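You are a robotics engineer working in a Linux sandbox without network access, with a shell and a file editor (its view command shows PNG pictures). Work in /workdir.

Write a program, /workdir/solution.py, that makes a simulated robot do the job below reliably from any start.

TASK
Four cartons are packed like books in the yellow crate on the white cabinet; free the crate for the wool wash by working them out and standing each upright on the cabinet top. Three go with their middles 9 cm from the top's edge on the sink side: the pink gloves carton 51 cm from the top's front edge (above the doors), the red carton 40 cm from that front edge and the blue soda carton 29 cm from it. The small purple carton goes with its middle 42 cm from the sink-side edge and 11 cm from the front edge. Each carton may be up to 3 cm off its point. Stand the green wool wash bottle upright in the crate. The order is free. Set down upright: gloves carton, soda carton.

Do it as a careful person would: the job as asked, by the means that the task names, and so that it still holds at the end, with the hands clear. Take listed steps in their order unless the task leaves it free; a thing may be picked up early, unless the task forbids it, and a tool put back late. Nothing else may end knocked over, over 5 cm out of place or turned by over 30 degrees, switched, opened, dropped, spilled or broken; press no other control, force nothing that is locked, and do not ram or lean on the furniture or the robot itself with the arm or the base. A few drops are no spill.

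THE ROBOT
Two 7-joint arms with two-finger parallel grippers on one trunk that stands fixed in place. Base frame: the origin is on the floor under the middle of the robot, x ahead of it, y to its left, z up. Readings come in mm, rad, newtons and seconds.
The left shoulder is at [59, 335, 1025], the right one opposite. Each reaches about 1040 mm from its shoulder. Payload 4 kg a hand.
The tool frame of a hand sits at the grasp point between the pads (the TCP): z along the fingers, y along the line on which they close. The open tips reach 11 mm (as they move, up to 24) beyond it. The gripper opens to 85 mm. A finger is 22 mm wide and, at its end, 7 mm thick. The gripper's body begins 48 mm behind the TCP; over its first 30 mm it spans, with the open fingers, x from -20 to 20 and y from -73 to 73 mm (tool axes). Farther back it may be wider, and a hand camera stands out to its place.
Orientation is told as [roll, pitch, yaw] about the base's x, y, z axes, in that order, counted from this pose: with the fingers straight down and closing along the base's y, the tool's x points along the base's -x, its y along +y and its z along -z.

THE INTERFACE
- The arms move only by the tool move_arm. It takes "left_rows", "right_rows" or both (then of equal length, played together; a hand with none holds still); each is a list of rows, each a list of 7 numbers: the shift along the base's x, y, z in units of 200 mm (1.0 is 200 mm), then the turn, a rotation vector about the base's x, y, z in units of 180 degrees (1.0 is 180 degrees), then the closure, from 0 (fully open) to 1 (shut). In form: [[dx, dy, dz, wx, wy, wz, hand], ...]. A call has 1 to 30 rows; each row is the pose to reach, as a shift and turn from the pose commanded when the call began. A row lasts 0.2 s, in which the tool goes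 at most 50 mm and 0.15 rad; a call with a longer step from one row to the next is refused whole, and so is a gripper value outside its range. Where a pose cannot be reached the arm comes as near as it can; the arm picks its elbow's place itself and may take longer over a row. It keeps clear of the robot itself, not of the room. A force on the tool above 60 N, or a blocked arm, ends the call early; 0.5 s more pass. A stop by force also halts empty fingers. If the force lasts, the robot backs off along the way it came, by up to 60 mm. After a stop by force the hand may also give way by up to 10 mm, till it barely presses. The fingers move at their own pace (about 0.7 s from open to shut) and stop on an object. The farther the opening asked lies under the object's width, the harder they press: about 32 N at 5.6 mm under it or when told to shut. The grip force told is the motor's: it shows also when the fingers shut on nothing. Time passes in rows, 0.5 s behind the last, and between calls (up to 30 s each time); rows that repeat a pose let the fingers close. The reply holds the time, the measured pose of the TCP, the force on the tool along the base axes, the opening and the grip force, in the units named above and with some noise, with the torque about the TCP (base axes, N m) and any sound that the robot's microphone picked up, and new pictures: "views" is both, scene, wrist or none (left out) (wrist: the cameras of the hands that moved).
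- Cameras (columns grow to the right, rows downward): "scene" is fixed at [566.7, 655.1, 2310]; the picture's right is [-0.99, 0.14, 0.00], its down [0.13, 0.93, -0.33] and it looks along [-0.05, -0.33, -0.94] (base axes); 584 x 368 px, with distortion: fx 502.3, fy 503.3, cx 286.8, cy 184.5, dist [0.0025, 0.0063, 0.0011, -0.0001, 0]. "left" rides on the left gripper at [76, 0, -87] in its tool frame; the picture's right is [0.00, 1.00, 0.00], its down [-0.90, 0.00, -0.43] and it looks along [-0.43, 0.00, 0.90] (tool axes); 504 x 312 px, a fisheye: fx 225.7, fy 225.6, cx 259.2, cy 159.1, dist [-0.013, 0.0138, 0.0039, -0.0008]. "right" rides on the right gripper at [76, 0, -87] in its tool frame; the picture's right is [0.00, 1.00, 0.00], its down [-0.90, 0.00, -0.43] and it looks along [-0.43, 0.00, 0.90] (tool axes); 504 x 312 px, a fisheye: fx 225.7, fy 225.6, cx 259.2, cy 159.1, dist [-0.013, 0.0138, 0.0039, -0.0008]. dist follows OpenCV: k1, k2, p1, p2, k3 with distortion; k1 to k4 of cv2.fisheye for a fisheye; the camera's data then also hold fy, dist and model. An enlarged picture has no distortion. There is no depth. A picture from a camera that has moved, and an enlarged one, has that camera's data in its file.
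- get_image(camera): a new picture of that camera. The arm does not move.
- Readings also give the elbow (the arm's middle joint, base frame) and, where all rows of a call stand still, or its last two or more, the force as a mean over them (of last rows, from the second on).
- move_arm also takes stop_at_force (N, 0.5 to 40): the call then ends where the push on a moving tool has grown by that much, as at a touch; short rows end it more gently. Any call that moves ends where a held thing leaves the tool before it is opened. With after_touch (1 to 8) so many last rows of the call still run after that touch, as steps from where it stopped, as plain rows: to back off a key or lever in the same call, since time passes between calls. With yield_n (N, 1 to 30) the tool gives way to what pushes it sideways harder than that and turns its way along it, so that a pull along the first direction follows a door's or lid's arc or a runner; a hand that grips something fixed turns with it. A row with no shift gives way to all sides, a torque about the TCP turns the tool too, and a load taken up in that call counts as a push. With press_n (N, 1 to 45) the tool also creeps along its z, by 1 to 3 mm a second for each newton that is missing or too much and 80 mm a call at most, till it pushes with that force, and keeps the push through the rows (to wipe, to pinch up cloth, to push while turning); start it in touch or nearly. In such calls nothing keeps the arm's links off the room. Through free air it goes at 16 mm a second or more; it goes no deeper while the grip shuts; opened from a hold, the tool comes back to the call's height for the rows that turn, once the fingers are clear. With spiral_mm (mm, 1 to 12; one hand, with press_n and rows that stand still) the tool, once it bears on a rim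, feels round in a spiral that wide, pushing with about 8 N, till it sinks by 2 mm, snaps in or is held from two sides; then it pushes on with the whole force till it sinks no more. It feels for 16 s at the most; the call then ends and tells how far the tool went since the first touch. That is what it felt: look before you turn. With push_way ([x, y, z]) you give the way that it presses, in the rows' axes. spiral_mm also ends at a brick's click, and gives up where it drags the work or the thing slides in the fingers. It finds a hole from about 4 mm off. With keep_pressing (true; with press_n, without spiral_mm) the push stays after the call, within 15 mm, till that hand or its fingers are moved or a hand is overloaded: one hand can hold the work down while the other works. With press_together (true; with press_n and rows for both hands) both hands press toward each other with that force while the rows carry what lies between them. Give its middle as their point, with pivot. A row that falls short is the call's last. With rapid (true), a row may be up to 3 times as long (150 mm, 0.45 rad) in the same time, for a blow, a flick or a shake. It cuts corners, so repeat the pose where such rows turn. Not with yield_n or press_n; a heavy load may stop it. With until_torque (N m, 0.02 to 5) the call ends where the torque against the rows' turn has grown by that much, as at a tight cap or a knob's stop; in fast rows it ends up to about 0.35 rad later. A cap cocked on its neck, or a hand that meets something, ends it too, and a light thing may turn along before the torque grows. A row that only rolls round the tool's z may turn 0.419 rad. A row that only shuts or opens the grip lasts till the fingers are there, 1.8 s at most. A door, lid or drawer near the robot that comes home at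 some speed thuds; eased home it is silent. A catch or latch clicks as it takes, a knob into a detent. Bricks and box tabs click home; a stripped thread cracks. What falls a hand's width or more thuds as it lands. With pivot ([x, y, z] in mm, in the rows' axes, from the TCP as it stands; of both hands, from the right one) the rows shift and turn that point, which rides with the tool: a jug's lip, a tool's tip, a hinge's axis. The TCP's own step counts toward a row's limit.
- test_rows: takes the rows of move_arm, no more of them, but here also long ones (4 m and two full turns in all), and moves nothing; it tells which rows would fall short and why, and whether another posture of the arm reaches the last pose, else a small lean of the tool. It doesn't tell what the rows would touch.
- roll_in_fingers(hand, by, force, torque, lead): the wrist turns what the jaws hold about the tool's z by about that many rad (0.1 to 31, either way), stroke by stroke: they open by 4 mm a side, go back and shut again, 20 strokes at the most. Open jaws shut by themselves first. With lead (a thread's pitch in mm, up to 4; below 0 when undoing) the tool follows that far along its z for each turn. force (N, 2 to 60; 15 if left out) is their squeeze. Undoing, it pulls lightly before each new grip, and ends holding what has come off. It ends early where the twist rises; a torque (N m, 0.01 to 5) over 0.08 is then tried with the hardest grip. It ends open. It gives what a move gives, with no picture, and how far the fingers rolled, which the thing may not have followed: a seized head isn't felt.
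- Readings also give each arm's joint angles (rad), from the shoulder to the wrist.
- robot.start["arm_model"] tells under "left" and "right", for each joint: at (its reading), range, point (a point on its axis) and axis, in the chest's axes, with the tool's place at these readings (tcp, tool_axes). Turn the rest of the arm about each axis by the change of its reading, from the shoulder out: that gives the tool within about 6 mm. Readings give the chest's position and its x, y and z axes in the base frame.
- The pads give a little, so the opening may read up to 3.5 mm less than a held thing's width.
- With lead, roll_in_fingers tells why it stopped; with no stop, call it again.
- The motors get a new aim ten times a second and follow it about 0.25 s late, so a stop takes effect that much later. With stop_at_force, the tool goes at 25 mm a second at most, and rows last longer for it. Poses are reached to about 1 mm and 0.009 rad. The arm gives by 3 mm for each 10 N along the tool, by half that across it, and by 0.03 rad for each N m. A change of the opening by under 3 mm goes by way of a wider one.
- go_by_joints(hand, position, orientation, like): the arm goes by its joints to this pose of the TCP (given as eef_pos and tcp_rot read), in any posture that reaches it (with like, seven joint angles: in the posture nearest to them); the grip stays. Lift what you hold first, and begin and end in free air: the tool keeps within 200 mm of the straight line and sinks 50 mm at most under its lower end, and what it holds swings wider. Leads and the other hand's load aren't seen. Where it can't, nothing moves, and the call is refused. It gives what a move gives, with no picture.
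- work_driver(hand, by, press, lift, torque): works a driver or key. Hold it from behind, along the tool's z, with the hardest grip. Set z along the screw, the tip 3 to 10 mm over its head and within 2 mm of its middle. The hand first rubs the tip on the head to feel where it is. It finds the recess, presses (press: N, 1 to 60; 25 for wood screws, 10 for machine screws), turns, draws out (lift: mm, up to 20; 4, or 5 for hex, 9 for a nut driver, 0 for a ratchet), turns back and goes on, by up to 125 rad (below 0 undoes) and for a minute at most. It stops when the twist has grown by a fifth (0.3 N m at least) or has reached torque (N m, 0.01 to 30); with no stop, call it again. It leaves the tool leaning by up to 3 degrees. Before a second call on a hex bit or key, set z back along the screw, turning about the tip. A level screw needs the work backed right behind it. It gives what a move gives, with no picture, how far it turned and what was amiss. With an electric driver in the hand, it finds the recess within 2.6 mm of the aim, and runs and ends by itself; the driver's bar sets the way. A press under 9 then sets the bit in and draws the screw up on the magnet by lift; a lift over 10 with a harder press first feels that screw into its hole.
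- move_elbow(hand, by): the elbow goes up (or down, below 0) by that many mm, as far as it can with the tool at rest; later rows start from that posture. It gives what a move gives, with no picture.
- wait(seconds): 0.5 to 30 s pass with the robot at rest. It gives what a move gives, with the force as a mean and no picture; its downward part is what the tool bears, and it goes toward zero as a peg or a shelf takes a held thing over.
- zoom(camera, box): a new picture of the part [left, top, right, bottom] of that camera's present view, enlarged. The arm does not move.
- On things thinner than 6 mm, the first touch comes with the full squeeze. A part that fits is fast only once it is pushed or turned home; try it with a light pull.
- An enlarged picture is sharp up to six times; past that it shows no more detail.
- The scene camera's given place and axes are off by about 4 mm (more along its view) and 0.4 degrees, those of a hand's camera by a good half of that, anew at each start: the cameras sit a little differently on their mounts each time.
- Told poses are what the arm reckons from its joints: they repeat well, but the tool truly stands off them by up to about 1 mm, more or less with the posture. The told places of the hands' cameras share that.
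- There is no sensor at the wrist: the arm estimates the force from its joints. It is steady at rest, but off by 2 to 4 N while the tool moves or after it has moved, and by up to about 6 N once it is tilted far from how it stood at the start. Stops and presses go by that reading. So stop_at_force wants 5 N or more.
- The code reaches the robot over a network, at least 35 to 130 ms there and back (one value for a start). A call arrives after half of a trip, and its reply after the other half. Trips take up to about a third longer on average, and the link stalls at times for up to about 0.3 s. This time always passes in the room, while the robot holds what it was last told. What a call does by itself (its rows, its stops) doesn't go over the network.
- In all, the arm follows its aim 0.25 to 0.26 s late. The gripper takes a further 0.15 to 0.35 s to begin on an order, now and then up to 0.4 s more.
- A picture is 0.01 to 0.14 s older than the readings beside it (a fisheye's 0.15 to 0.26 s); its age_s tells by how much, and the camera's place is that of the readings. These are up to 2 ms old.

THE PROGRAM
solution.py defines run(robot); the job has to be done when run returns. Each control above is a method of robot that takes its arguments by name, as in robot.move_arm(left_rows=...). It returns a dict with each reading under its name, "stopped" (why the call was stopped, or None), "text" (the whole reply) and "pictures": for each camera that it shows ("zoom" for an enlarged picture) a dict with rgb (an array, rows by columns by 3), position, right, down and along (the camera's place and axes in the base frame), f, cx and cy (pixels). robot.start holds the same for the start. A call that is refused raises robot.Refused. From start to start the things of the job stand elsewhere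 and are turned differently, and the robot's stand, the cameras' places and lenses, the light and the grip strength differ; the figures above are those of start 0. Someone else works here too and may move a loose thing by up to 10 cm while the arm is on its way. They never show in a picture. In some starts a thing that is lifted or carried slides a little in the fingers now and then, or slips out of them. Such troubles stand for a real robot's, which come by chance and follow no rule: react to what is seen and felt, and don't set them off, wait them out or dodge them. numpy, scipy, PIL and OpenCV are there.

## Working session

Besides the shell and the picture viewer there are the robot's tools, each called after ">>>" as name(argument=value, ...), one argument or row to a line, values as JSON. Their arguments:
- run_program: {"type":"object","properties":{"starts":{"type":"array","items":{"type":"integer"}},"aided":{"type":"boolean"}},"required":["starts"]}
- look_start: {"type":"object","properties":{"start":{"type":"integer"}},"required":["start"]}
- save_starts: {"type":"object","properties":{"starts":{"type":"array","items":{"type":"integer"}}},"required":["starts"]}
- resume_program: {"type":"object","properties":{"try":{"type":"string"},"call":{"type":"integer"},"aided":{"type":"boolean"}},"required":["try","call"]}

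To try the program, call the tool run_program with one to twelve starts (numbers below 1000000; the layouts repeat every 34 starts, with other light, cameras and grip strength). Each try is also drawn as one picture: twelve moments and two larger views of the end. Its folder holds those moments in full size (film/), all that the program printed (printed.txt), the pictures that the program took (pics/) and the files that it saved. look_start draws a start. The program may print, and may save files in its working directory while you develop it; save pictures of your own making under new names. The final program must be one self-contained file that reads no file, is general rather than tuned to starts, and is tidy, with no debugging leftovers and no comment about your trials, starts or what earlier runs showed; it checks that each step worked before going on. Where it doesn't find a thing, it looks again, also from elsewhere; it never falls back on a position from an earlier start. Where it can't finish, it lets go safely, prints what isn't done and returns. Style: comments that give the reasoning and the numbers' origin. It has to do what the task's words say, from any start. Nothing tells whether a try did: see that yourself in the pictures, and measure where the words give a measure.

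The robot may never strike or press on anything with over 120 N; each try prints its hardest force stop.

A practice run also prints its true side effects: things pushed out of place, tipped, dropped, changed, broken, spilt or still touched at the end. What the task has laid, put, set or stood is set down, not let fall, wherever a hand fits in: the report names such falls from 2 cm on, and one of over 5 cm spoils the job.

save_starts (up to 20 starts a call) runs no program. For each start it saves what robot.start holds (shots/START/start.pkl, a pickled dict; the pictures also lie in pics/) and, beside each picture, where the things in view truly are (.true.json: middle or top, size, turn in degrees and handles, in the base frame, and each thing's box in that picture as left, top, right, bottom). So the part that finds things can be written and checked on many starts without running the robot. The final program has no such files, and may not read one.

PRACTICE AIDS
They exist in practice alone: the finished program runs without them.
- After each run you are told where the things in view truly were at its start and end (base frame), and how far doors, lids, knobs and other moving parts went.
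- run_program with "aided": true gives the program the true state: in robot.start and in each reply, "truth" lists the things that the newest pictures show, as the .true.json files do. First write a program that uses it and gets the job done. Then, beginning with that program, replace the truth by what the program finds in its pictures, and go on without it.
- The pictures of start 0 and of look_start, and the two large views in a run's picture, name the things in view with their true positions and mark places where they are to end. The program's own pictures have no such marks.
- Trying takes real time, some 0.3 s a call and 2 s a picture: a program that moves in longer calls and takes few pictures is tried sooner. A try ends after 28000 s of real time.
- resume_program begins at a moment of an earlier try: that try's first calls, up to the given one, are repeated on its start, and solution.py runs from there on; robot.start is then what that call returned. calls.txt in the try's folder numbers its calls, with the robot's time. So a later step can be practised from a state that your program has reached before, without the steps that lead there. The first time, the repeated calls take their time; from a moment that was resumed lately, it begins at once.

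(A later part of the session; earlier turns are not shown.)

```bash
cd /workdir && ls && wc -l src/*.py && cat build.sh && cat src/a_model.py src/b_vision.py
```

```text
an6.py
an_bird.py
an_col.py
an_fitshape.py
an_shape.py
build.sh
data.py
dev.py
exp
geo.py
kin0.py
lay.py
lib.py
log.txt
mont.py
pics
runs
shots
show.sh
solution.py
src
start0
summ.py
t_close.py
t_dbg.py
t_dbg2.py
t_dbg3.py
t_fake.py
t_fix.py
t_fix2.py
t_hand.py
t_ov.py
t_plan.py
t_post.py
t_survey.py
t_top.py
t_top2.py
t_top3.py
v
viz.py
  218 src/a_model.py
  209 src/b_vision.py
  179 src/c_plan.py
  299 src/d_world.py
  117 src/e_arm.py
   98 src/f_eyes.py
   94 src/g_grip.py
  281 src/h_job.py
 1495 total
#!/bin/bash
# build.sh [dev]: concatenates src into solution.py
cd /workdir; cat src/*.py > solution.py; [ "$1" = dev ] && cat dev.py >> solution.py; python3 -m py_compile solution.py && wc -l solution.py; rm -rf __pycache__
"""Empties the yellow crate onto the cabinet top and stands the wool wash in it.

The things are found by fitting their shapes to their colours in the pictures.
Grasps and paths are then searched in that model of the room, and each step is
checked by the finger gap, the force and a new picture. Lengths are in mm and
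in the base frame, angles in degrees unless rad is written.
"""
import copy
import itertools
from collections import Counter, namedtuple
from functools import partial

import cv2
import numpy as np
from scipy.sparse.csgraph import dijkstra
from scipy.spatial.transform import Rotation

# ------------------------------------------------------------------ the room
# Sizes of the furniture and of the things were measured in the cameras'
# pictures. Where each of them stands is found anew in every run.

TOP = 870.0                   # height of the cabinet top
TOP_SIZE = (600.0, 800.0)     # front edge to back, sink side to far side
DOOR_EDGE = (-19, 0, -22)     # the doors' upper outer edge, from the top's front edge
FLOOR = 4.0                   # thickness of the crate's floor
RIM = 90.0                    # height of the crate

# The task's points: mm from the front edge, mm from the sink-side edge.
GOALS = {"pink": (510, 90), "red": (400, 90), "blue": (290, 90), "purple": (110, 420)}
GOAL_TOLERANCE = 30.0

# Ranges of hue (degrees) and saturation after white balance. The least
# saturation is about half the paint's, so that outlines fall on mid-edge.
COLOURS = {
    "pink": ((315, 349), (0.17, 0.52)),
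    "red": ((347, 372), (0.48, 1.0)),
    "blue": ((203, 236), (0.35, 1.0)),
    "purple": ((252, 300), (0.27, 1.0)),
    "green": ((82, 145), (0.17, 1.0)),
    "lemon": ((50, 72), (0.22, 0.62)),
    "yellow": ((36, 62), (0.62, 1.0)),
}

UP = np.array([0.0, 0.0, 1.0])


class Stuck(Exception):
    """A step cannot be done; the message says why."""


def about_z(degrees):
    """Rotation matrix, or matrices, about the vertical."""
    return Rotation.from_rotvec(np.radians(degrees)[..., None] * UP).as_matrix()


def wrap(degrees, period=360.0):
    """The equivalent angle nearest to zero."""
    return (degrees + period / 2) % period - period / 2


def slab(length, width, low, high, radius=0.0, x=0.0, y=0.0):
    """An upright box with rounded side edges: middle, half sizes, radius."""
    return (np.array([x, y, (low + high) / 2]),
            np.array([length, width, high - low]) / 2, radius)


def disc(diameter, low, high, x=0.0, y=0.0):
    return slab(diameter, diameter, low, high, diameter / 2, x, y)


def block(x0, x1, y0, y1, low, high):
    return slab(x1 - x0, y1 - y0, low, high, 0.0, (x0 + x1) / 2, (y0 + y1) / 2)


def slab_distance(points, slabs):
    """Signed distance from points to the nearest of the slabs."""
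    least = np.inf
    for middle, half, radius in slabs:
        x, y, z = np.moveaxis(np.abs(points - middle) - half + [radius, radius, 0], -1, 0)
        side = (np.hypot(np.maximum(x, 0), np.maximum(y, 0))
                + np.minimum(np.maximum(x, y), 0) - radius)
        least = np.minimum(least, np.hypot(np.maximum(side, 0), np.maximum(z, 0))
                           + np.minimum(np.maximum(side, z), 0))
    return least


class Balls:
    """A shape made of balls."""

    def __init__(self, middles, radii):
        self.middles, self.radii = middles, np.broadcast_to(radii, len(middles))

    def distance(self, points, within):
        least = within
        for middle, radius in zip(self.middles, self.radii):
            least = np.minimum(least, np.linalg.norm(points - middle, axis=-1) - radius)
        return least


class Thing:
    """A rigid shape made of slabs. Its frame sits in the middle of its foot, x along its length."""

    def __init__(self, name, slabs, colours=(), outline=None, carton=False, weight=0.0):
        self.name, self.slabs = name, slabs
        self.weight = weight                 # in newtons
        self.colours = colours               # of its body, then of its label and cap
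        self.outline = outline or slabs      # the shape as a camera sees it
        self.carton = carton                 # a carton's end toward +x is a white panel of text
        self.low = np.min([middle - half for middle, half, _ in slabs], axis=0)
        self.high = np.max([middle + half for middle, half, _ in slabs], axis=0)
        self.size = self.high - self.low
        self.place, self.turn = None, np.eye(3)
        self.skins = {}

    def at(self, place, turn):
        """The same thing in another pose."""
        other = copy.copy(self)
        other.place, other.turn = np.asarray(place, float), turn
        return other

    @property
    def middle(self):
        return self.place + self.turn[:, 2] * self.high[2] / 2

    @property
    def top(self):
        return self.place + self.turn[:, 2] * self.high[2]

    @property
    def yaw(self):
        return np.degrees(np.arctan2(self.turn[1, 0], self.turn[0, 0]))

    @property
    def lean(self):
        return np.degrees(np.arccos(np.clip(self.turn[2, 2], -1, 1)))

    def distance(self, points, within=150.0):
        """Signed distance to the surface; only roughly beyond `within`, to save work."""
        local = (points - self.place) @ self.turn
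        x, y, z = np.moveaxis(np.maximum(self.low - local, local - self.high), -1, 0)
        result = np.maximum(np.maximum(x, y), z)
        near = result < within
        if near.any():
            result[near] = slab_distance(local[near], self.slabs)
        return result

    def skin(self, step):
        """Points on the outline about `step` apart, and their normals scaled by their area."""
        if step not in self.skins:
            count = np.maximum(np.round(self.size / step).astype(int), 2)
            cell = self.size / count
            cells = np.moveaxis(np.indices(count + 2), 0, -1)
            inside = slab_distance(self.low + (cells - 0.5) * cell, self.outline) < 0
            points, areas = [], []
            for axis, way in enumerate(np.eye(3)):
                faces = np.argwhere(np.diff(inside, axis=axis))
                points.append(self.low + (faces - 0.5 + way / 2) * cell)
                areas.append(np.full(len(faces), cell.prod() / cell[axis]))
            points, areas = np.vstack(points), np.concatenate(areas)
            normals = np.stack([slab_distance(points + way, self.outline)
                                - slab_distance(points - way, self.outline)
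                                for way in np.eye(3)], axis=-1)
            normals /= np.linalg.norm(normals, axis=1, keepdims=True) + 1e-9
            points -= slab_distance(points, self.outline)[:, None] * normals
            # A staircase of cell faces has |nx| + |ny| + |nz| times the true area.
            areas /= np.maximum(np.abs(normals).sum(axis=1), 1)
            keep = normals[:, 0] < (0.9 if self.carton else 2)
            self.skins[step] = points[keep], (normals * areas[:, None])[keep]
        return self.skins[step]

    def balls(self, step):
        """Balls about `step` apart that cover the outline."""
        return Balls(self.skin(step)[0] @ self.turn.T + self.place, 0.6 * step)


def catalogue():
    """The loose things on the cabinet, by the names used in this program."""
    def carton(name, colour, length, width, height, weight):
        return Thing(name, [slab(length, width, 0, height)], [colour], carton=True, weight=weight)

    crate_walls = [slab(200, 260, 0, FLOOR),
                   slab(4, 260, 0, RIM, x=-98), slab(4, 260, 0, RIM, x=98),
                   slab(200, 4, 0, RIM, y=-128), slab(200, 4, 0, RIM, y=128)]
    # The jug's handle stands out of the outline that is fitted, and it may be on either side.
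    jug_outline = [slab(178, 108, 0, 260, 45), slab(148, 84, 0, 300, 42), slab(108, 68, 0, 322, 34),
                   disc(58, 0, 340), disc(46, 0, 368)]
    jug = jug_outline + [slab(186, 114, 0, 250, 45), slab(160, 50, 0, 306, 25), slab(120, 50, 0, 326, 25)]
    return {
        "ammonia": Thing("ammonia bottle", [disc(86, 0, 255), disc(68, 0, 278), disc(48, 0, 295),
                                            disc(34, 0, 321)], ["lemon", "purple"]),
        "jug": Thing("bleach jug", jug, ["yellow", "red", "blue", "lemon"], outline=jug_outline),
        "crate": Thing("crate", crate_walls, ["yellow"], outline=[slab(200, 260, 0, RIM, 10)]),
        # The wool wash's frame is on the axis of its cap, which has a wider collar.
        "bottle": Thing("wool wash bottle", [slab(112, 72, 0, 185, 30), slab(92, 60, 0, 205, 30),
                                             slab(74, 52, 0, 220, 26), slab(60, 50, 0, 234, 25),
                                             disc(48, 0, 250), disc(34, 0, 281)], ["green"], weight=10.5),
        "pink": carton("pink gloves carton", "pink", 100, 40, 180, 2.5),
        "blue": carton("blue soda carton", "blue", 110, 55, 170, 10.0),
        "purple": carton("purple carton", "purple", 90, 40, 140, 2.0),
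        "red": carton("red carton", "red", 120, 40, 150, 3.0),
    }


def fixtures():
    """What is built in round the cabinet, from the top's front corner on the sink side."""
    return [Thing(name, slabs) for name, slabs in {
        "cabinet and sink": [block(-30, 630, -470, 800, -200, 0)],
        "wall": [block(625, 900, -700, 1200, -200, 1000)],
        "gas pipe": [disc(24, 0, 430, 606, 235), block(600, 630, 215, 255, 229, 245),
                     block(550, 630, -330, 250, 395, 455)],
        "switch": [block(608, 630, 450, 570, 190, 290)],
        "wall box": [block(458, 630, 100, 365, 483, 630)],
        "shelf": [block(380, 630, -500, 900, 730, 1000)],
        "tap": [block(430, 630, -290, -90, 100, 240)],
        "partition": [block(-90, 630, -610, -455, -200, 250)],
    }.items()]


# -------------------------------------------------------------------- seeing

def ramp(values, zero, one):
    """0 at `zero`, 1 at `one`, straight between them and level beyond."""
    return np.clip((values - zero) / (one - zero), 0, 1)


def filled(mask):
    """The mask with its holes filled."""
    mask = mask.astype(np.uint8)
    rims = cv2.findContours(mask, cv2.RETR_EXTERNAL, cv2.CHAIN_APPROX_SIMPLE)[0]
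    return cv2.drawContours(mask, rims, -1, 1, cv2.FILLED) > 0


class View:
    """One picture with its camera."""

    def __init__(self, picture):
        self.picture = picture
        self.eye = np.array(picture["position"], float)
        self.axes = np.array([picture[key] for key in ("right", "down", "along")], float).T
        rgb = picture["rgb"].astype(np.float32) / 255
        # Wall, top and sink are grey, so the greyish pixels show the colour cast.
        high, low = rgb.max(axis=2), rgb.min(axis=2)
        grey = rgb[(high > 0.27) & (high < 0.98) & (high - low < 0.22 * high)]
        if len(grey):
            rgb /= np.median(grey / grey.mean(axis=1, keepdims=True), axis=0)
        self.hue, self.saturation, self.value = cv2.split(cv2.cvtColor(rgb, cv2.COLOR_RGB2HSV))
        self.masks = {
            colour: (((self.hue - first) % 360 <= last - first) & (self.saturation >= least)
                     & (self.saturation <= most) & (self.value > 0.12))
            for colour, ((first, last), (least, most)) in COLOURS.items()}
        # Closing takes in the seams of mixed colour between one thing and the next.
        self.coloured = filled(cv2.morphologyEx(self.mask(COLOURS).astype(np.uint8), cv2.MORPH_CLOSE,
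                                                np.ones((5, 5), np.uint8)))
        self.hidden = np.zeros_like(self.coloured)     # where an arm or a shelf is in the way

    def mask(self, colours):
        return np.any([self.masks[colour] for colour in colours], axis=0)

    def pixels(self, seen):
        """Columns and rows of points given in the camera's axes, by OpenCV's lens models."""
        p = self.picture
        x, y, z = np.moveaxis(seen, -1, 0)
        off_axis = np.hypot(x, y) + 1e-6
        k = [float(value) for value in p.get("dist", np.zeros(5))]
        if p.get("model") == "fisheye":
            r = np.arctan2(off_axis, z)
            terms = k[:4]
        else:
            r = np.minimum(off_axis / np.maximum(z, 1e-3), 2.0)
            terms = [k[0], k[1], k[4]]
        scale = r * (1 + sum(term * (r * r) ** (i + 1) for i, term in enumerate(terms))) / off_axis
        return ((float(p["cx"]) + float(p["f"]) * scale * x).astype(np.float32),
                (float(p["cy"]) + float(p.get("fy", p["f"])) * scale * y).astype(np.float32))

    def covered(self, balls):
        """The pixels in which any of the balls shows, with a margin for the lens's stretching."""
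        canvas = np.zeros(self.value.shape, np.uint8)
        seen = (balls.middles - self.eye) @ self.axes
        sizes = 1.25 * self.picture["f"] * balls.radii / np.linalg.norm(seen, axis=1) + 2
        for column, row, size in np.column_stack([*self.pixels(seen), sizes])[seen[:, 2] > balls.radii]:
            cv2.circle(canvas, (int(column), int(row)), int(size), 1, cv2.FILLED)
        return canvas > 0

    def hide(self, shapes):
        for balls in shapes:
            self.hidden |= self.covered(balls)


class Evidence:
    """What some views say about where one thing is, given the other things already found."""

    def __init__(self, thing, views, others=(), unhidden=False):
        self.thing, self.views, self.maps = thing, views, {}
        for view in views:
            # +1 on the thing's colour, print included, and -1 on plain background. The black
            # gripper says nothing, and other things say little, as they may stand in front.
            votes = -ramp(view.value, 0.18, 0.32)
            votes[view.coloured] = -1.0 if unhidden else -0.12
            votes[view.mask(thing.colours)] = 0.3
            votes[filled(view.mask(thing.colours[:1]))] = 1.0
            for other in others:
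                shared = set(other.colours) & set(thing.colours)
                if shared:
                    votes[view.covered(other.balls(20)) & view.mask(shared)] = 0.0
            votes[view.hidden] = 0.0
            self.maps[view, 0] = votes.astype(np.float32)

    def votes(self, view, places, turns, step):
        """For each pose and surface point: the vote there and the solid angle it covers."""
        points, normals = (part.astype(np.float32) for part in self.thing.skin(step))
        eyes = np.einsum("nji,nj->ni", turns, view.eye - places).astype(np.float32)
        seen = (points - eyes[:, None]) @ (turns.transpose(0, 2, 1) @ view.axes).astype(np.float32)
        facing = np.maximum(eyes @ normals.T - (points * normals).sum(axis=1), 0)
        ranges = np.einsum("nij,nij->ni", seen, seen) ** 0.5
        # The map is blurred to the spacing of the points, or their sum would be bumpy.
        blur = max(round(0.9 * step * view.picture["f"] / ranges.mean()) / 2, 0.5)
        if (view, blur) not in self.maps:
            self.maps[view, blur] = cv2.GaussianBlur(self.maps[view, 0], (0, 0), blur)
        votes = cv2.remap(self.maps[view, blur], *view.pixels(seen), cv2.INTER_LINEAR)
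        return votes, facing / np.maximum(ranges, 70) ** 3     # nothing comes nearer to a lens

    def agreement(self, places, turns, step):
        """The votes summed over the thing's silhouettes, for each of the poses."""
        total = np.zeros(len(places))
        for view, first in itertools.product(self.views, range(0, len(places), 1000)):
            part = slice(first, first + 1000)
            votes, angles = self.votes(view, places[part], turns[part], step)
            # Something unknown may hide the thing altogether, so one view's "no" is limited.
            total[part] += np.maximum((votes * angles).sum(axis=1), -0.4 * angles.sum(axis=1))
        return total

    def support(self, thing):
        """The largest share of its silhouette that shows its colour in one view, and the share
        of all clear votes that are against it."""
        most = shown = denied = 0.0
        for view in self.views:
            votes, angles = self.votes(view, thing.place[None], thing.turn[None], 5)
            yes = (angles * (votes > 0.5)).sum()
            most, shown = max(most, yes / (angles.sum() + 1e-9)), shown + yes
            denied += (angles * (votes < -0.7)).sum()
            shown += 0.05 * angles.sum()     # so that a mere sliver in view doesn't decide
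        return most, denied / (shown + denied + 1e-9)

    def refine(self, thing, freedoms, step, rounds=16):
        """Pattern search for the pose that agrees best. Returns the agreement and the moved thing.

        Each freedom is a shift (mm) and a turn about the thing's middle (rad): the first stride.
        """
        pattern = np.array(list(itertools.product((0, -1, 1), repeat=len(freedoms))))
        pattern = pattern[np.abs(pattern).sum(axis=1) <= 2] @ np.array(freedoms, float)
        for _ in range(rounds):
            turns = Rotation.from_rotvec(pattern[:, 3:]).as_matrix() @ thing.turn
            places = thing.middle + pattern[:, :3] - turns[:, :, 2] * thing.high[2] / 2
            scores = self.agreement(places, turns, step)
            best = np.argmax(scores)
            thing = thing.at(places[best], turns[best])
            pattern *= 0.5 if best == 0 else 0.95
        return scores[best], thing

    def search(self, spots, turns, others=()):
        """The best fit near the given middles and orientations that leaves room for the others."""
        thing = self.thing
        middles, turns = np.repeat(spots, len(turns), axis=0), np.tile(turns, (len(spots), 1, 1))
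        places = middles - turns[:, :, 2] * thing.high[2] / 2
        scores = self.agreement(places, turns, 30)
        core = middles[:, None] + turns[:, None, :, 0] * np.array([[-0.3], [0], [0.3]]) * thing.size[0]
        for other in others:
            scores[other.distance(core).min(axis=1) < 3] = -np.inf
        fits = []
        for _ in range(4):
            best = np.argmax(scores)
            fits.append(self.refine(thing.at(places[best], turns[best]), on_a_level(10, 12), 12, 10))
            alike = np.abs(turns[:, :, 0] @ turns[best, :, 0]) > 0.8
            scores[alike & (np.linalg.norm(middles - middles[best], axis=1) < 45)] = -np.inf
        return self.refine(max(fits, key=lambda fit: fit[0])[1], on_a_level(3, 4), 6)


def on_a_level(shift, turn):
    """The freedoms of a thing that rests on the top."""
    return [[shift, 0, 0, 0, 0, 0], [0, shift, 0, 0, 0, 0], [0, 0, 0, 0, 0, np.radians(turn)]]


def grid(xs, ys, z):
    return np.array([(x, y, z) for x in xs for y in ys], float)


def edge_map(view, points, axis, inward):
    """On a level grid of points: how much the picture brightens inward across an edge, and how much
    it changes in any way. Each is 1 for a clear edge that has plain grey on its inner side."""
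    where = view.pixels((points - view.eye) @ view.axes)
    plain = ramp(view.saturation, 0.35, 0.25) * ramp(view.value, 0.2, 0.3) * ~view.hidden
    plain = np.roll(cv2.remap(plain, *where, cv2.INTER_LINEAR), -4 * inward, axis)
    looks = cv2.remap(np.dstack([np.log(view.value + 0.1), view.saturation]), *where, cv2.INTER_LINEAR,
                      borderMode=cv2.BORDER_REPLICATE)
    looks = cv2.GaussianBlur(looks, (0, 0), sigmaX=(3, 0.7)[axis], sigmaY=(0.7, 3)[axis])
    rise = inward * np.gradient(looks, axis=axis) / 0.06
    return plain * np.tanh([rise[..., 0], np.hypot(rise[..., 0], 2 * rise[..., 1])])


def find_top(views, crate):
    """The top's front corner on the sink side, its yaw, and how much of each of those edges shows.

    All views are mapped onto the top's plane. There its rectangle, which holds the crate, is laid
    where the pictures turn darker outward along its front, sink-side and far edges. The doors' upper
    edge is asked for as well, or it might be taken for the front edge.
    """
    cell = 2.0
    depth, width = (int(side / cell) for side in TOP_SIZE)
    offsets = np.moveaxis(np.indices((2 * depth, 2 * width)), 0, -1) * cell - TOP_SIZE
    plane = np.dstack([offsets + crate.place[:2], np.full(offsets.shape[:2], TOP)])
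    edges = sum(np.array([edge_map(view, plane, 0, 1)[0], edge_map(view, plane + DOOR_EDGE, 0, 1)[1],
                          edge_map(view, plane, 1, 1)[0], edge_map(view, plane, 1, -1)[0]])
                for view in views)
    best = (-np.inf,)
    for yaw in np.arange(-10, 10.1, 0.25):
        warp = cv2.getRotationMatrix2D((width, depth), -yaw, 1.0)
        turned = np.array([cv2.warpAffine(edge, warp, edge.shape[::-1]) for edge in edges])
        across, back = turned[:2, :depth].cumsum(axis=2), turned[2:].cumsum(axis=1)
        front, doors = across[..., width:] - across[..., :width]
        sink, far = back[:, depth:] - back[:, :depth]
        score = front + 0.7 * doors + sink[:, :width] + 0.5 * far[:, width:]
        corner = np.unravel_index(np.argmax(score), score.shape)
        if score[corner] > best[0]:
            best = score[corner], offsets[corner], yaw, min(front[corner] / width, sink[corner] / depth)
    _, offset, yaw, shown = best
    turn = about_z(yaw)
    return np.append(crate.place[:2], TOP) + turn @ np.append(offset, 0), turn, shown
```

```bash
cd /workdir && cat src/f_eyes.py src/g_grip.py
```

```text
# ------------------------------------------------- keeping the model up to date

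class Missing(Stuck):
    """A thing is not seen where it should be."""


def convincing(evidence, thing):
    """Whether enough of a fitted thing shows its colour, and little of it plain background."""
    shown, denied = evidence.support(thing)
    return shown > 0.2 and denied < 0.35


class Eyes:
    """Takes pictures and enters what they show into the world."""

    def __init__(self, robot, arms, world):
        self.robot, self.arms, self.world, self.things = robot, arms, world, world.things

    def look(self, *cameras):
        views = [View(self.robot.get_image(camera=camera)["pictures"][camera]) for camera in cameras]
        for camera, view in zip(cameras, views):
            view.hide([arm.body() for arm in self.arms if arm.side != camera] + self.world.overhead())
        return views

    def search(self, key, views, spots):
        """Looks for a thing standing on any of the spots. Returns whether it was found."""
        thing, others = self.things[key], self.world.others(key)
        evidence = Evidence(thing, views, others)
        turns = about_z(np.arange(0.0, 360 if thing.carton else 180, 30))
        fit = evidence.search(spots + thing.high[2] / 2 * UP, turns, others)[1]
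        found = convincing(evidence, fit)
        if found:
            self.things[key] = fit
        return found

    def find_room(self, views):
        """Finds the big things, then the top round the crate, then the wool wash on the top."""
        within_reach = grid(np.arange(300, 1000, 30), np.arange(-450, 800, 30), TOP)
        if not all(self.search(key, views, within_reach) for key in ("ammonia", "jug", "crate")):
            return False
        corner, turn, edges_shown = find_top(views, self.things["crate"])
        if edges_shown < 0.6:
            return False
        self.world.set_top(corner, turn)
        for view in views:
            view.hide(self.world.overhead())
        return self.search("bottle", views, self.world.all_spots())

    def find_packed(self, keys, views):
        """Finds these cartons anywhere in the crate. Returns whether all were; else nothing changes."""
        crate, before = self.things["crate"], dict(self.things)
        inside = crate.place + grid(np.arange(-60, 61, 15), np.arange(-110, 111, 10), FLOOR) @ crate.turn.T
        self.things.update({key: catalogue()[key] for key in keys})
        found = all(self.search(key, views, inside) for key in keys)
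        if not found:
            self.things.update(before)
        return found

    def locate(self, key, views):
        """Measures a thing from close by; if it isn't there, searches as far as it may have been moved."""
        for attempt in range(2):
            thing = self.things[key]
            evidence = Evidence(thing, views, self.world.others(key), unhidden=thing.carton)
            fit = evidence.refine(thing, on_a_level(6, 6), 4, 22)[1]
            if convincing(evidence, fit):
                self.things[key] = fit
                return
            if attempt or not self.search(key, views, self.world.spots_round(thing.place, 150, 15)):
                raise Missing(f"the {thing.name} is not seen standing near its last place")

    def notice_moves(self, views, busy=None):
        """Follows the free-standing things that are clearly no longer where they were."""
        packed = self.world.packed()
        for key in [key for key in self.things if key != busy and key not in packed]:
            thing = self.things[key]
            evidence = Evidence(thing, views, self.world.others(key))
            denied = evidence.support(thing)[1]
            if denied < 0.25 or not self.search(key, views, self.world.spots_round(thing.place, 120, 20)):
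                continue
            fit = self.things[key]
            if evidence.support(fit)[1] > denied / 2 or np.linalg.norm(fit.place - thing.place) < 15:
                self.things[key] = thing
            elif key == "crate":
                turn = about_z(wrap(fit.yaw - thing.yaw, 180))
                for inner in set(packed) - {busy}:
                    carton = self.things[inner]
                    self.things[inner] = carton.at(fit.place + turn @ (carton.place - thing.place),
                                                   turn @ carton.turn)

    def seen_in_hand(self, arm, thing):
        """Fits a held thing in the hand's picture. It can slide between the pads and swing about them."""
        across = arm.axes[:, 1]
        along = np.cross(across, UP)
        freedoms = [[0, 0, 4, 0, 0, 0], [*4 * along, 0, 0, 0], [*1.5 * across, 0, 0, 0],
                    [*-0.02 * thing.high[2] * along, *0.04 * across]]
        return Evidence(thing, self.look(arm.side), unhidden=True).refine(thing, freedoms, 3, 26)[1]


# ------------------------------------------------------------ a thing in the hand

class Grip:
    """Moves a held thing together with its model, and watches that it stays in the fingers."""

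    def __init__(self, arm, key, eyes):
        self.arm, self.key, self.eyes, self.world = arm, key, eyes, eyes.world
        self.lost = False
        self.taken, self.taken_at = self.thing, arm.pose
        self.first_sight = eyes.seen_in_hand(arm, self.thing)

    @property
    def thing(self):
        return self.world.things[self.key]

    @property
    def height(self):
        """How far the thing's lowest point is above what lies under it."""
        return probe_points(self.thing)[:, 2].min() - self.world.floor_at(self.thing.place)

    def slide(self):
        """Measures how far the thing has moved in the fingers, and moves its model with it.

        Only the change from the first sight is used, so that the fit's own error cancels.
        """
        expected, model = (carried(thing, self.taken_at, self.arm.pose)
                           for thing in (self.first_sight, self.taken))
        seen = self.eyes.seen_in_hand(self.arm, expected)
        turn = seen.turn @ expected.turn.T
        self.world.things[self.key] = model.at(seen.place + turn @ (model.place - expected.place),
                                               turn @ model.turn)
        return np.linalg.norm(seen.top - expected.top)

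    def carry(self, corners, stride, **options):
        """Takes the thing through the poses. Returns whether a touch that was felt for ended the move."""
        hold = self.arm.pose
        try:
            stopped = self.arm.follow(corners, stride, **options) or ""
        finally:
            self.world.things[self.key] = carried(self.thing, hold, self.arm.pose)
        if "left the tool" in stopped or not self.arm.holds(self.thing):
            self.lost = True
            raise Stuck(f"the {self.thing.name} slipped out of the fingers")
        if "blocked" in stopped:     # perhaps too heavy this far out: draw it in further next time
            self.thing.weight += 1.0
        if stopped and not options:
            raise Stuck(stopped)
        return bool(stopped)

    def route_to(self, aim, other_arm):
        """The path to above the aim's best spot."""
        cost, release = self.world.release(self.key, self.arm.side, self.arm.pose, aim)
        route = self.world.carry_route(self.key, self.arm.side, self.arm.pose, release, other_arm)
        if not np.isfinite(cost) or route is None:
            raise Stuck(f"no clear way for the {self.thing.name}")
        return route

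    def lift(self, route):
        """Slides the thing to under the route's start if need be, and tries the grip with a short
        lift, from which the thing can still be put back."""
        hold, rise = self.arm.pose, route[0, 2] - self.arm.pose[2]
        under = route[0] - rise * RISE
        corners = [under + min(rise, 40) * RISE]
        if np.linalg.norm((under - hold)[:2]) > 2:
            corners[:0] = hold + EASING * RISE, under + EASING * RISE
        self.carry(corners, CAREFUL)
        if self.slide() > 9 or self.thing.lean > 6:
            raise Stuck(f"the {self.thing.name} has slid in the fingers")

    def set_down(self):
        """Lowers the thing until it is felt to stand."""
        if self.height > 35:
            self.carry([self.arm.pose - (self.height - 25) * RISE], CARRY)
        for force in (6, 9):       # a stop in mid-air may be the drift of the force reading
            way = max(self.height, 0) + 10
            if self.carry([self.arm.pose - way * RISE], FEELING, stop_at_force=force) and self.height < 5:
                return
        if self.height > 5:        # felt early: it has slid down in the fingers, or met something
            self.slide()
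        if self.height > 15:
            raise Stuck(f"something is under the {self.thing.name}")

    def put_anywhere(self, other_arm):
        """After trouble: stands the thing straight down if it is low, else on the nearest free spot."""
        failed = []
        while not self.lost and self.height > 5 and len(failed) < 3:
            try:
                if failed or self.height > 50:
                    self.carry(self.route_to(self.world.anywhere_near(self.key, failed), other_arm), CARRY)
                return self.set_down()
            except Stuck:
                failed.append(self.thing.place)
```

```bash
cd /workdir && cat src/h_job.py
```

```text
# ------------------------------------------------------------------- the job

# Pairs of poses above everything on the cabinet, from which the hands' cameras survey it.
VIEWPOINTS = np.array([[[400, 330, 1260, -20, 35], [400, -240, 1260, 15, 35]],
                       [[430, 330, 1340, -25, 68], [430, -240, 1300, 25, 68]],
                       [[400, 520, 1340, -35, 60], [420, -40, 1330, 5, 60]],
                       [[420, 120, 1330, -5, 60], [400, -440, 1310, 35, 60]]], float)
READY = [500, 40, 1300, -25, 45]     # where the left arm begins each piece of work
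# Joint angles, the same for both arms: drawn back, and ready; each with the elbow up.
# Rows let the elbow wander, and joints 1 and 3 would wind up to their ends without a fresh start.
DRAWN_BACK = [0.2, -0.3, 0, 1.6, -0.2, 1.3, 0.3]
READY_POSTURE = [0.85, 0.05, 0, 1.3, 0.2, 1.05, -0.3]

# The opening asked lies this far under a thing's width. 4.6 mm gives about 15 N, which the three
# light cartons bear uncrushed; the soda and the bottle weigh 1 kg each and get the full grip.
SQUEEZE = {"pink": 4.6, "red": 4.6, "purple": 4.6, "blue": 8.0, "bottle": 8.0}
MOST_TRIES = 6


class Job:
    def __init__(self, robot):
        readings = dict(robot.start)
        self.arms = {side: Arm(robot, readings, side) for side in ("left", "right")}
        self.world = World({side: arm.shoulder for side, arm in self.arms.items()})
        self.things = self.world.things
        self.eyes = Eyes(robot, self.arms.values(), self.world)
        self.tried = []        # the name and plan of each attempt so far

    # ---- moving the empty hands

    def other(self, arm):
        return next(other for other in self.arms.values() if other is not arm)

    def travel(self, arm, pose):
        route = self.world.free_route(arm.side, arm.asked, arm.pose, pose, self.other(arm).body())
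        if route is None:
            raise Stuck(f"no clear way for the {arm.side} arm")
        arm.go(route[1:])

    def swing(self, arm, pose, posture):
        """Goes to a high pose by the joints, after first rising clear of the things on a planned path."""
        if arm.pose[2] < 1250 or arm.pose[0] > READY[0] + 20:
            self.travel(arm, arm.own(READY))
        arm.swing_to(pose, posture)

    def park(self, arm):
        """Puts an arm beside the work and in front of it, its camera toward the cabinet."""
        middle = self.world.top.place[1] + 210       # between the row of cartons and the purple one
        aside = np.clip(410 + middle * np.sign(arm.shoulder[1]), 330, 560)
        pose = arm.own([330, aside, 1300, -25, 55])
        if not arm.is_at(pose):
            self.swing(arm, pose, DRAWN_BACK)

    def make_ready(self, arm):
        self.park(self.other(arm))
        self.swing(arm, arm.own(READY), READY_POSTURE)

    # ---- looking for things

    def look_round(self):
        """Takes both hands from viewpoint to viewpoint, and yields all the views so far."""
        views = []
        for number, poses in enumerate(VIEWPOINTS):
            # The hand that goes further out moves first and makes room for the other.
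            for arm, pose in sorted(zip(self.arms.values(), poses), key=lambda pair: -abs(pair[1][1])):
                arm.swing_to(pose, DRAWN_BACK)
            views += self.eyes.look("left", "right")
            if number:
                views += self.eyes.look("scene")
                yield views

    def look_into_crate(self, views):
        """The cartons hide each other from afar, so a hand looks at them from above."""
        crate = self.things["crate"]
        arm = self.arms["right" if crate.place[1] < 100 else "left"]
        self.make_ready(arm)
        for offset in ([-50, 0, 290], [-70, -60, 300], [-70, 60, 300]):
            self.travel(arm, np.append(crate.place + offset, [0, 35]))
            views = views + self.eyes.look(arm.side)
            if self.eyes.find_packed(self.world.packed(), views):
                return
        raise Stuck("the cartons were not all found in the crate")

    def survey(self):
        for arm in self.arms.values():
            arm.unfold()
        for views in self.look_round():
            if self.eyes.find_room(views):
                return self.look_into_crate(views)
        raise Stuck("the cabinet top and the things on it were not all found")

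    def find_again(self, key):
        """Searches the whole top for a thing that has gone from its place."""
        for arm in sorted(self.arms.values(), key=lambda arm: -arm.pose[0]):
            self.park(arm)
        for views in self.look_round():
            self.eyes.notice_moves(views, key)
            if self.eyes.search(key, views, self.world.all_spots()):
                return
        self.things[key] = catalogue()[key]
        raise Stuck(f"the {self.things[key].name} is not seen standing anywhere")

    # ---- moving one thing

    def choose(self, key, aim):
        """The best plan whose paths are clear and within the joints' ranges, and the way to its look pose."""
        def cost(plan):
            """A plan like one that has been tried before counts as worse."""
            return plan.cost + sum(3 * ramp(np.abs(plan.grasp - old.grasp)[3:].sum(), 15, 0)
                                   for name, old in self.tried if name == key and old.side == plan.side)

        thing, arm = self.things[key], None
        for plan in sorted(self.world.plans(key, aim), key=cost)[:12]:
            if arm is not self.arms[plan.side]:
                arm = self.arms[plan.side]
                self.make_ready(arm)
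            body = self.other(arm).body()
            carry = self.world.carry_route(key, arm.side, plan.grasp, plan.release, body)
            if carry is None:
                continue
            way_in = self.world.free_route(arm.side, open_width(thing), arm.pose,
                                           self.world.look_pose(key, arm.side, plan.grasp), body)
            if way_in is not None and arm.can_follow([*way_in[1:], plan.grasp, *carry, plan.release]):
                return plan, way_in[1:]
        raise Stuck(f"no clear way to move the {thing.name}")

    def unchanged(self, before):
        """Whether all things are so near their former poses that a plan for those still holds."""
        return all(np.linalg.norm(thing.place - before[key].place) < 12
                   and (not thing.carton or abs(wrap(thing.yaw - before[key].yaw, 180)) < 10)
                   for key, thing in self.things.items())

    def approach(self, key, aim):
        """Brings an open hand to the stand-off, looking on the way. Returns the arm and its plan."""
        for _ in range(4):
            plan, way_in = self.choose(key, aim)
            arm, planned_for = self.arms[plan.side], dict(self.things)
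            arm.asked = open_width(self.things[key])
            arm.go(way_in)
            views = self.eyes.look(arm.side)
            self.eyes.notice_moves(views + self.eyes.look(self.other(arm).side, "scene"), key)
            self.eyes.locate(key, views)
            if self.unchanged(planned_for):
                thing = self.things[key]
                arm.go([stand_off(thing, grasp_pose(thing, *plan.grasp[3:], plan.depth))], CARRY)
                self.eyes.locate(key, views + self.eyes.look(arm.side))
                if self.unchanged(planned_for):
                    return arm, plan
        raise Stuck(f"the {self.things[key].name} does not stay put")

    def grasp(self, arm, key, way, depth):
        """Goes in at this heading and tilt, feeling for anything in the way, and closes the fingers."""
        thing = self.things[key]
        pose = grasp_pose(thing, *way, depth)
        for force in (8, 12):      # the force reading drifts by some newtons, so one stop may be false
            if not arm.follow([pose], FEELING + 1, stop_at_force=force):
                break
        if np.linalg.norm(arm.pose[:3] - pose[:3]) > 6:
            raise Stuck(f"the fingers met something on the way to the {thing.name}")
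        arm.set_gap(grip_width(thing) - SQUEEZE[key])
        if not arm.holds(thing) or arm.read("finger_gap") > grip_width(thing) + 5:
            raise Stuck(f"the fingers did not close on the {thing.name} as expected")
        # The pads have centred the thing between them, and squared a carton.
        across = arm.axes[:, 1]
        turn = about_z(thing.yaw + wrap(arm.pose[3] - thing.yaw, 180)) if thing.carton else thing.turn
        self.things[key] = thing.at(thing.place + across * (across @ (arm.pose[:3] - thing.top)), turn)
        return Grip(arm, key, self.eyes)

    def loosen(self, grip, more):
        """Eases a carton that is held by its very top away from its neighbour, so that the fingers can
        go that much deeper, and opens them slimly. Returns whether that was possible."""
        arm, hold = grip.arm, grip.arm.pose
        shift = self.world.loosening(grip.key, arm.side, hold, more)
        if shift is None:
            return False
        if shift.any():
            grip.carry([hold + 6 * RISE, hold + shift + 6 * RISE], CAREFUL / 2)
            grip.set_down()
        arm.set_gap(grip_width(grip.thing) + 5)
        return True

    def deliver(self, grip, aim):
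        """Lifts the thing, carries it over the aim, makes sure that all is as planned, and lowers it."""
        other = self.other(grip.arm)
        route = grip.route_to(aim(), other.body())
        grip.lift(route)
        for _ in range(3):
            grip.carry(route, CARRY)
            grip.slide()
            planned_for = dict(self.things)
            self.eyes.notice_moves(self.eyes.look(other.side, "scene"), grip.key)
            if self.unchanged(planned_for):
                return grip.set_down()
            route = grip.route_to(aim(), other.body())
        raise Stuck(f"the place for the {grip.thing.name} does not stay clear")

    def let_go(self, arm, key):
        """Opens the fingers, draws the hand back and looks where the thing stands."""
        thing, pose = self.things[key], arm.pose
        # Between the cartons in the crate there is only room for a slim opening.
        arm.set_gap(grip_width(thing) + 5 if key in self.world.packed() else open_width(thing) - 6)
        self.things[key] = thing.at(np.append(thing.place[:2], self.world.floor_at(thing.place)),
                                    about_z(thing.yaw))
        arm.go([stand_off(thing, pose)], CAREFUL)
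        views = self.eyes.look(arm.side)
        arm.go([self.world.look_pose(key, arm.side, pose)], CARRY)
        self.eyes.locate(key, views + self.eyes.look(arm.side))

    def move(self, key, aim):
        """Takes a thing and stands it where `aim()` says. Whatever happens, the hand ends empty."""
        arm, plan = self.approach(key, aim())
        if key not in self.undone():     # the close look shows it in place after all
            return
        self.tried.append((key, plan))
        grip = None
        try:
            grip = self.grasp(arm, key, plan.grasp[3:], plan.depth)
            # A thing may slide some 15 mm in the fingers on its way; a grip should outlast that.
            depth = full_depth(grip.thing, plan.grasp[4])
            if plan.depth < 26 and self.loosen(grip, depth - plan.depth):
                grip = None
                grip = self.grasp(arm, key, arm.pose[3:], depth)
            self.deliver(grip, aim)
        except Stuck:
            if grip:
                grip.put_anywhere(self.other(arm).body())
            raise
        finally:
            self.let_go(arm, key)

    # ---- the whole

    def undone(self):
        """The things that are not known to be in place. 8 mm are kept back for the measuring error."""
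        def done(key):
            thing = self.things[key]
            if thing.place is None:
                return False
            return self.world.miss(key) < GOAL_TOLERANCE - 8 if thing.carton else self.world.in_crate(thing.place)
        return [key for key in ORDER if not done(key)]

    def stand_back(self):
        """Takes both hands clear and looks over the cabinet once more."""
        for arm in sorted(self.arms.values(), key=lambda arm: -arm.pose[0]):
            self.park(arm)
        self.eyes.notice_moves(self.eyes.look("left", "right", "scene"))

    def work(self):
        self.survey()
        tries = Counter()

        def open_steps():
            return [key for key in self.undone() if tries[key] < MOST_TRIES]

        while open_steps():
            key, row = open_steps()[0], [key for key in open_steps() if key in ORDER[:3]]
            aim = partial(self.world.goal, key)
            if tries["bottle"] < MOST_TRIES / 2 and self.world.bottle_in_the_way(row):
                key, aim = "bottle", self.world.out_of_the_way
            tries[key] += 1
            try:
                self.move(key, aim)
            except Stuck as trouble:
                print(f"Trouble: {trouble}.")
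                if isinstance(trouble, Missing):
                    self.find_again(key)
                if key in self.world.packed():
                    self.look_into_crate([])
            if not open_steps():
                self.stand_back()


def run(robot):
    job = Job(robot)
    try:
        job.work()
    except (Stuck, robot.Refused) as trouble:
        print(f"Stopped: {trouble}.")
    left = [job.things[key].name for key in job.undone()]
    print(f"Not done: {', '.join(left)}." if left else
          "Done: the cartons stand at their points and the wool wash in the crate.")
```

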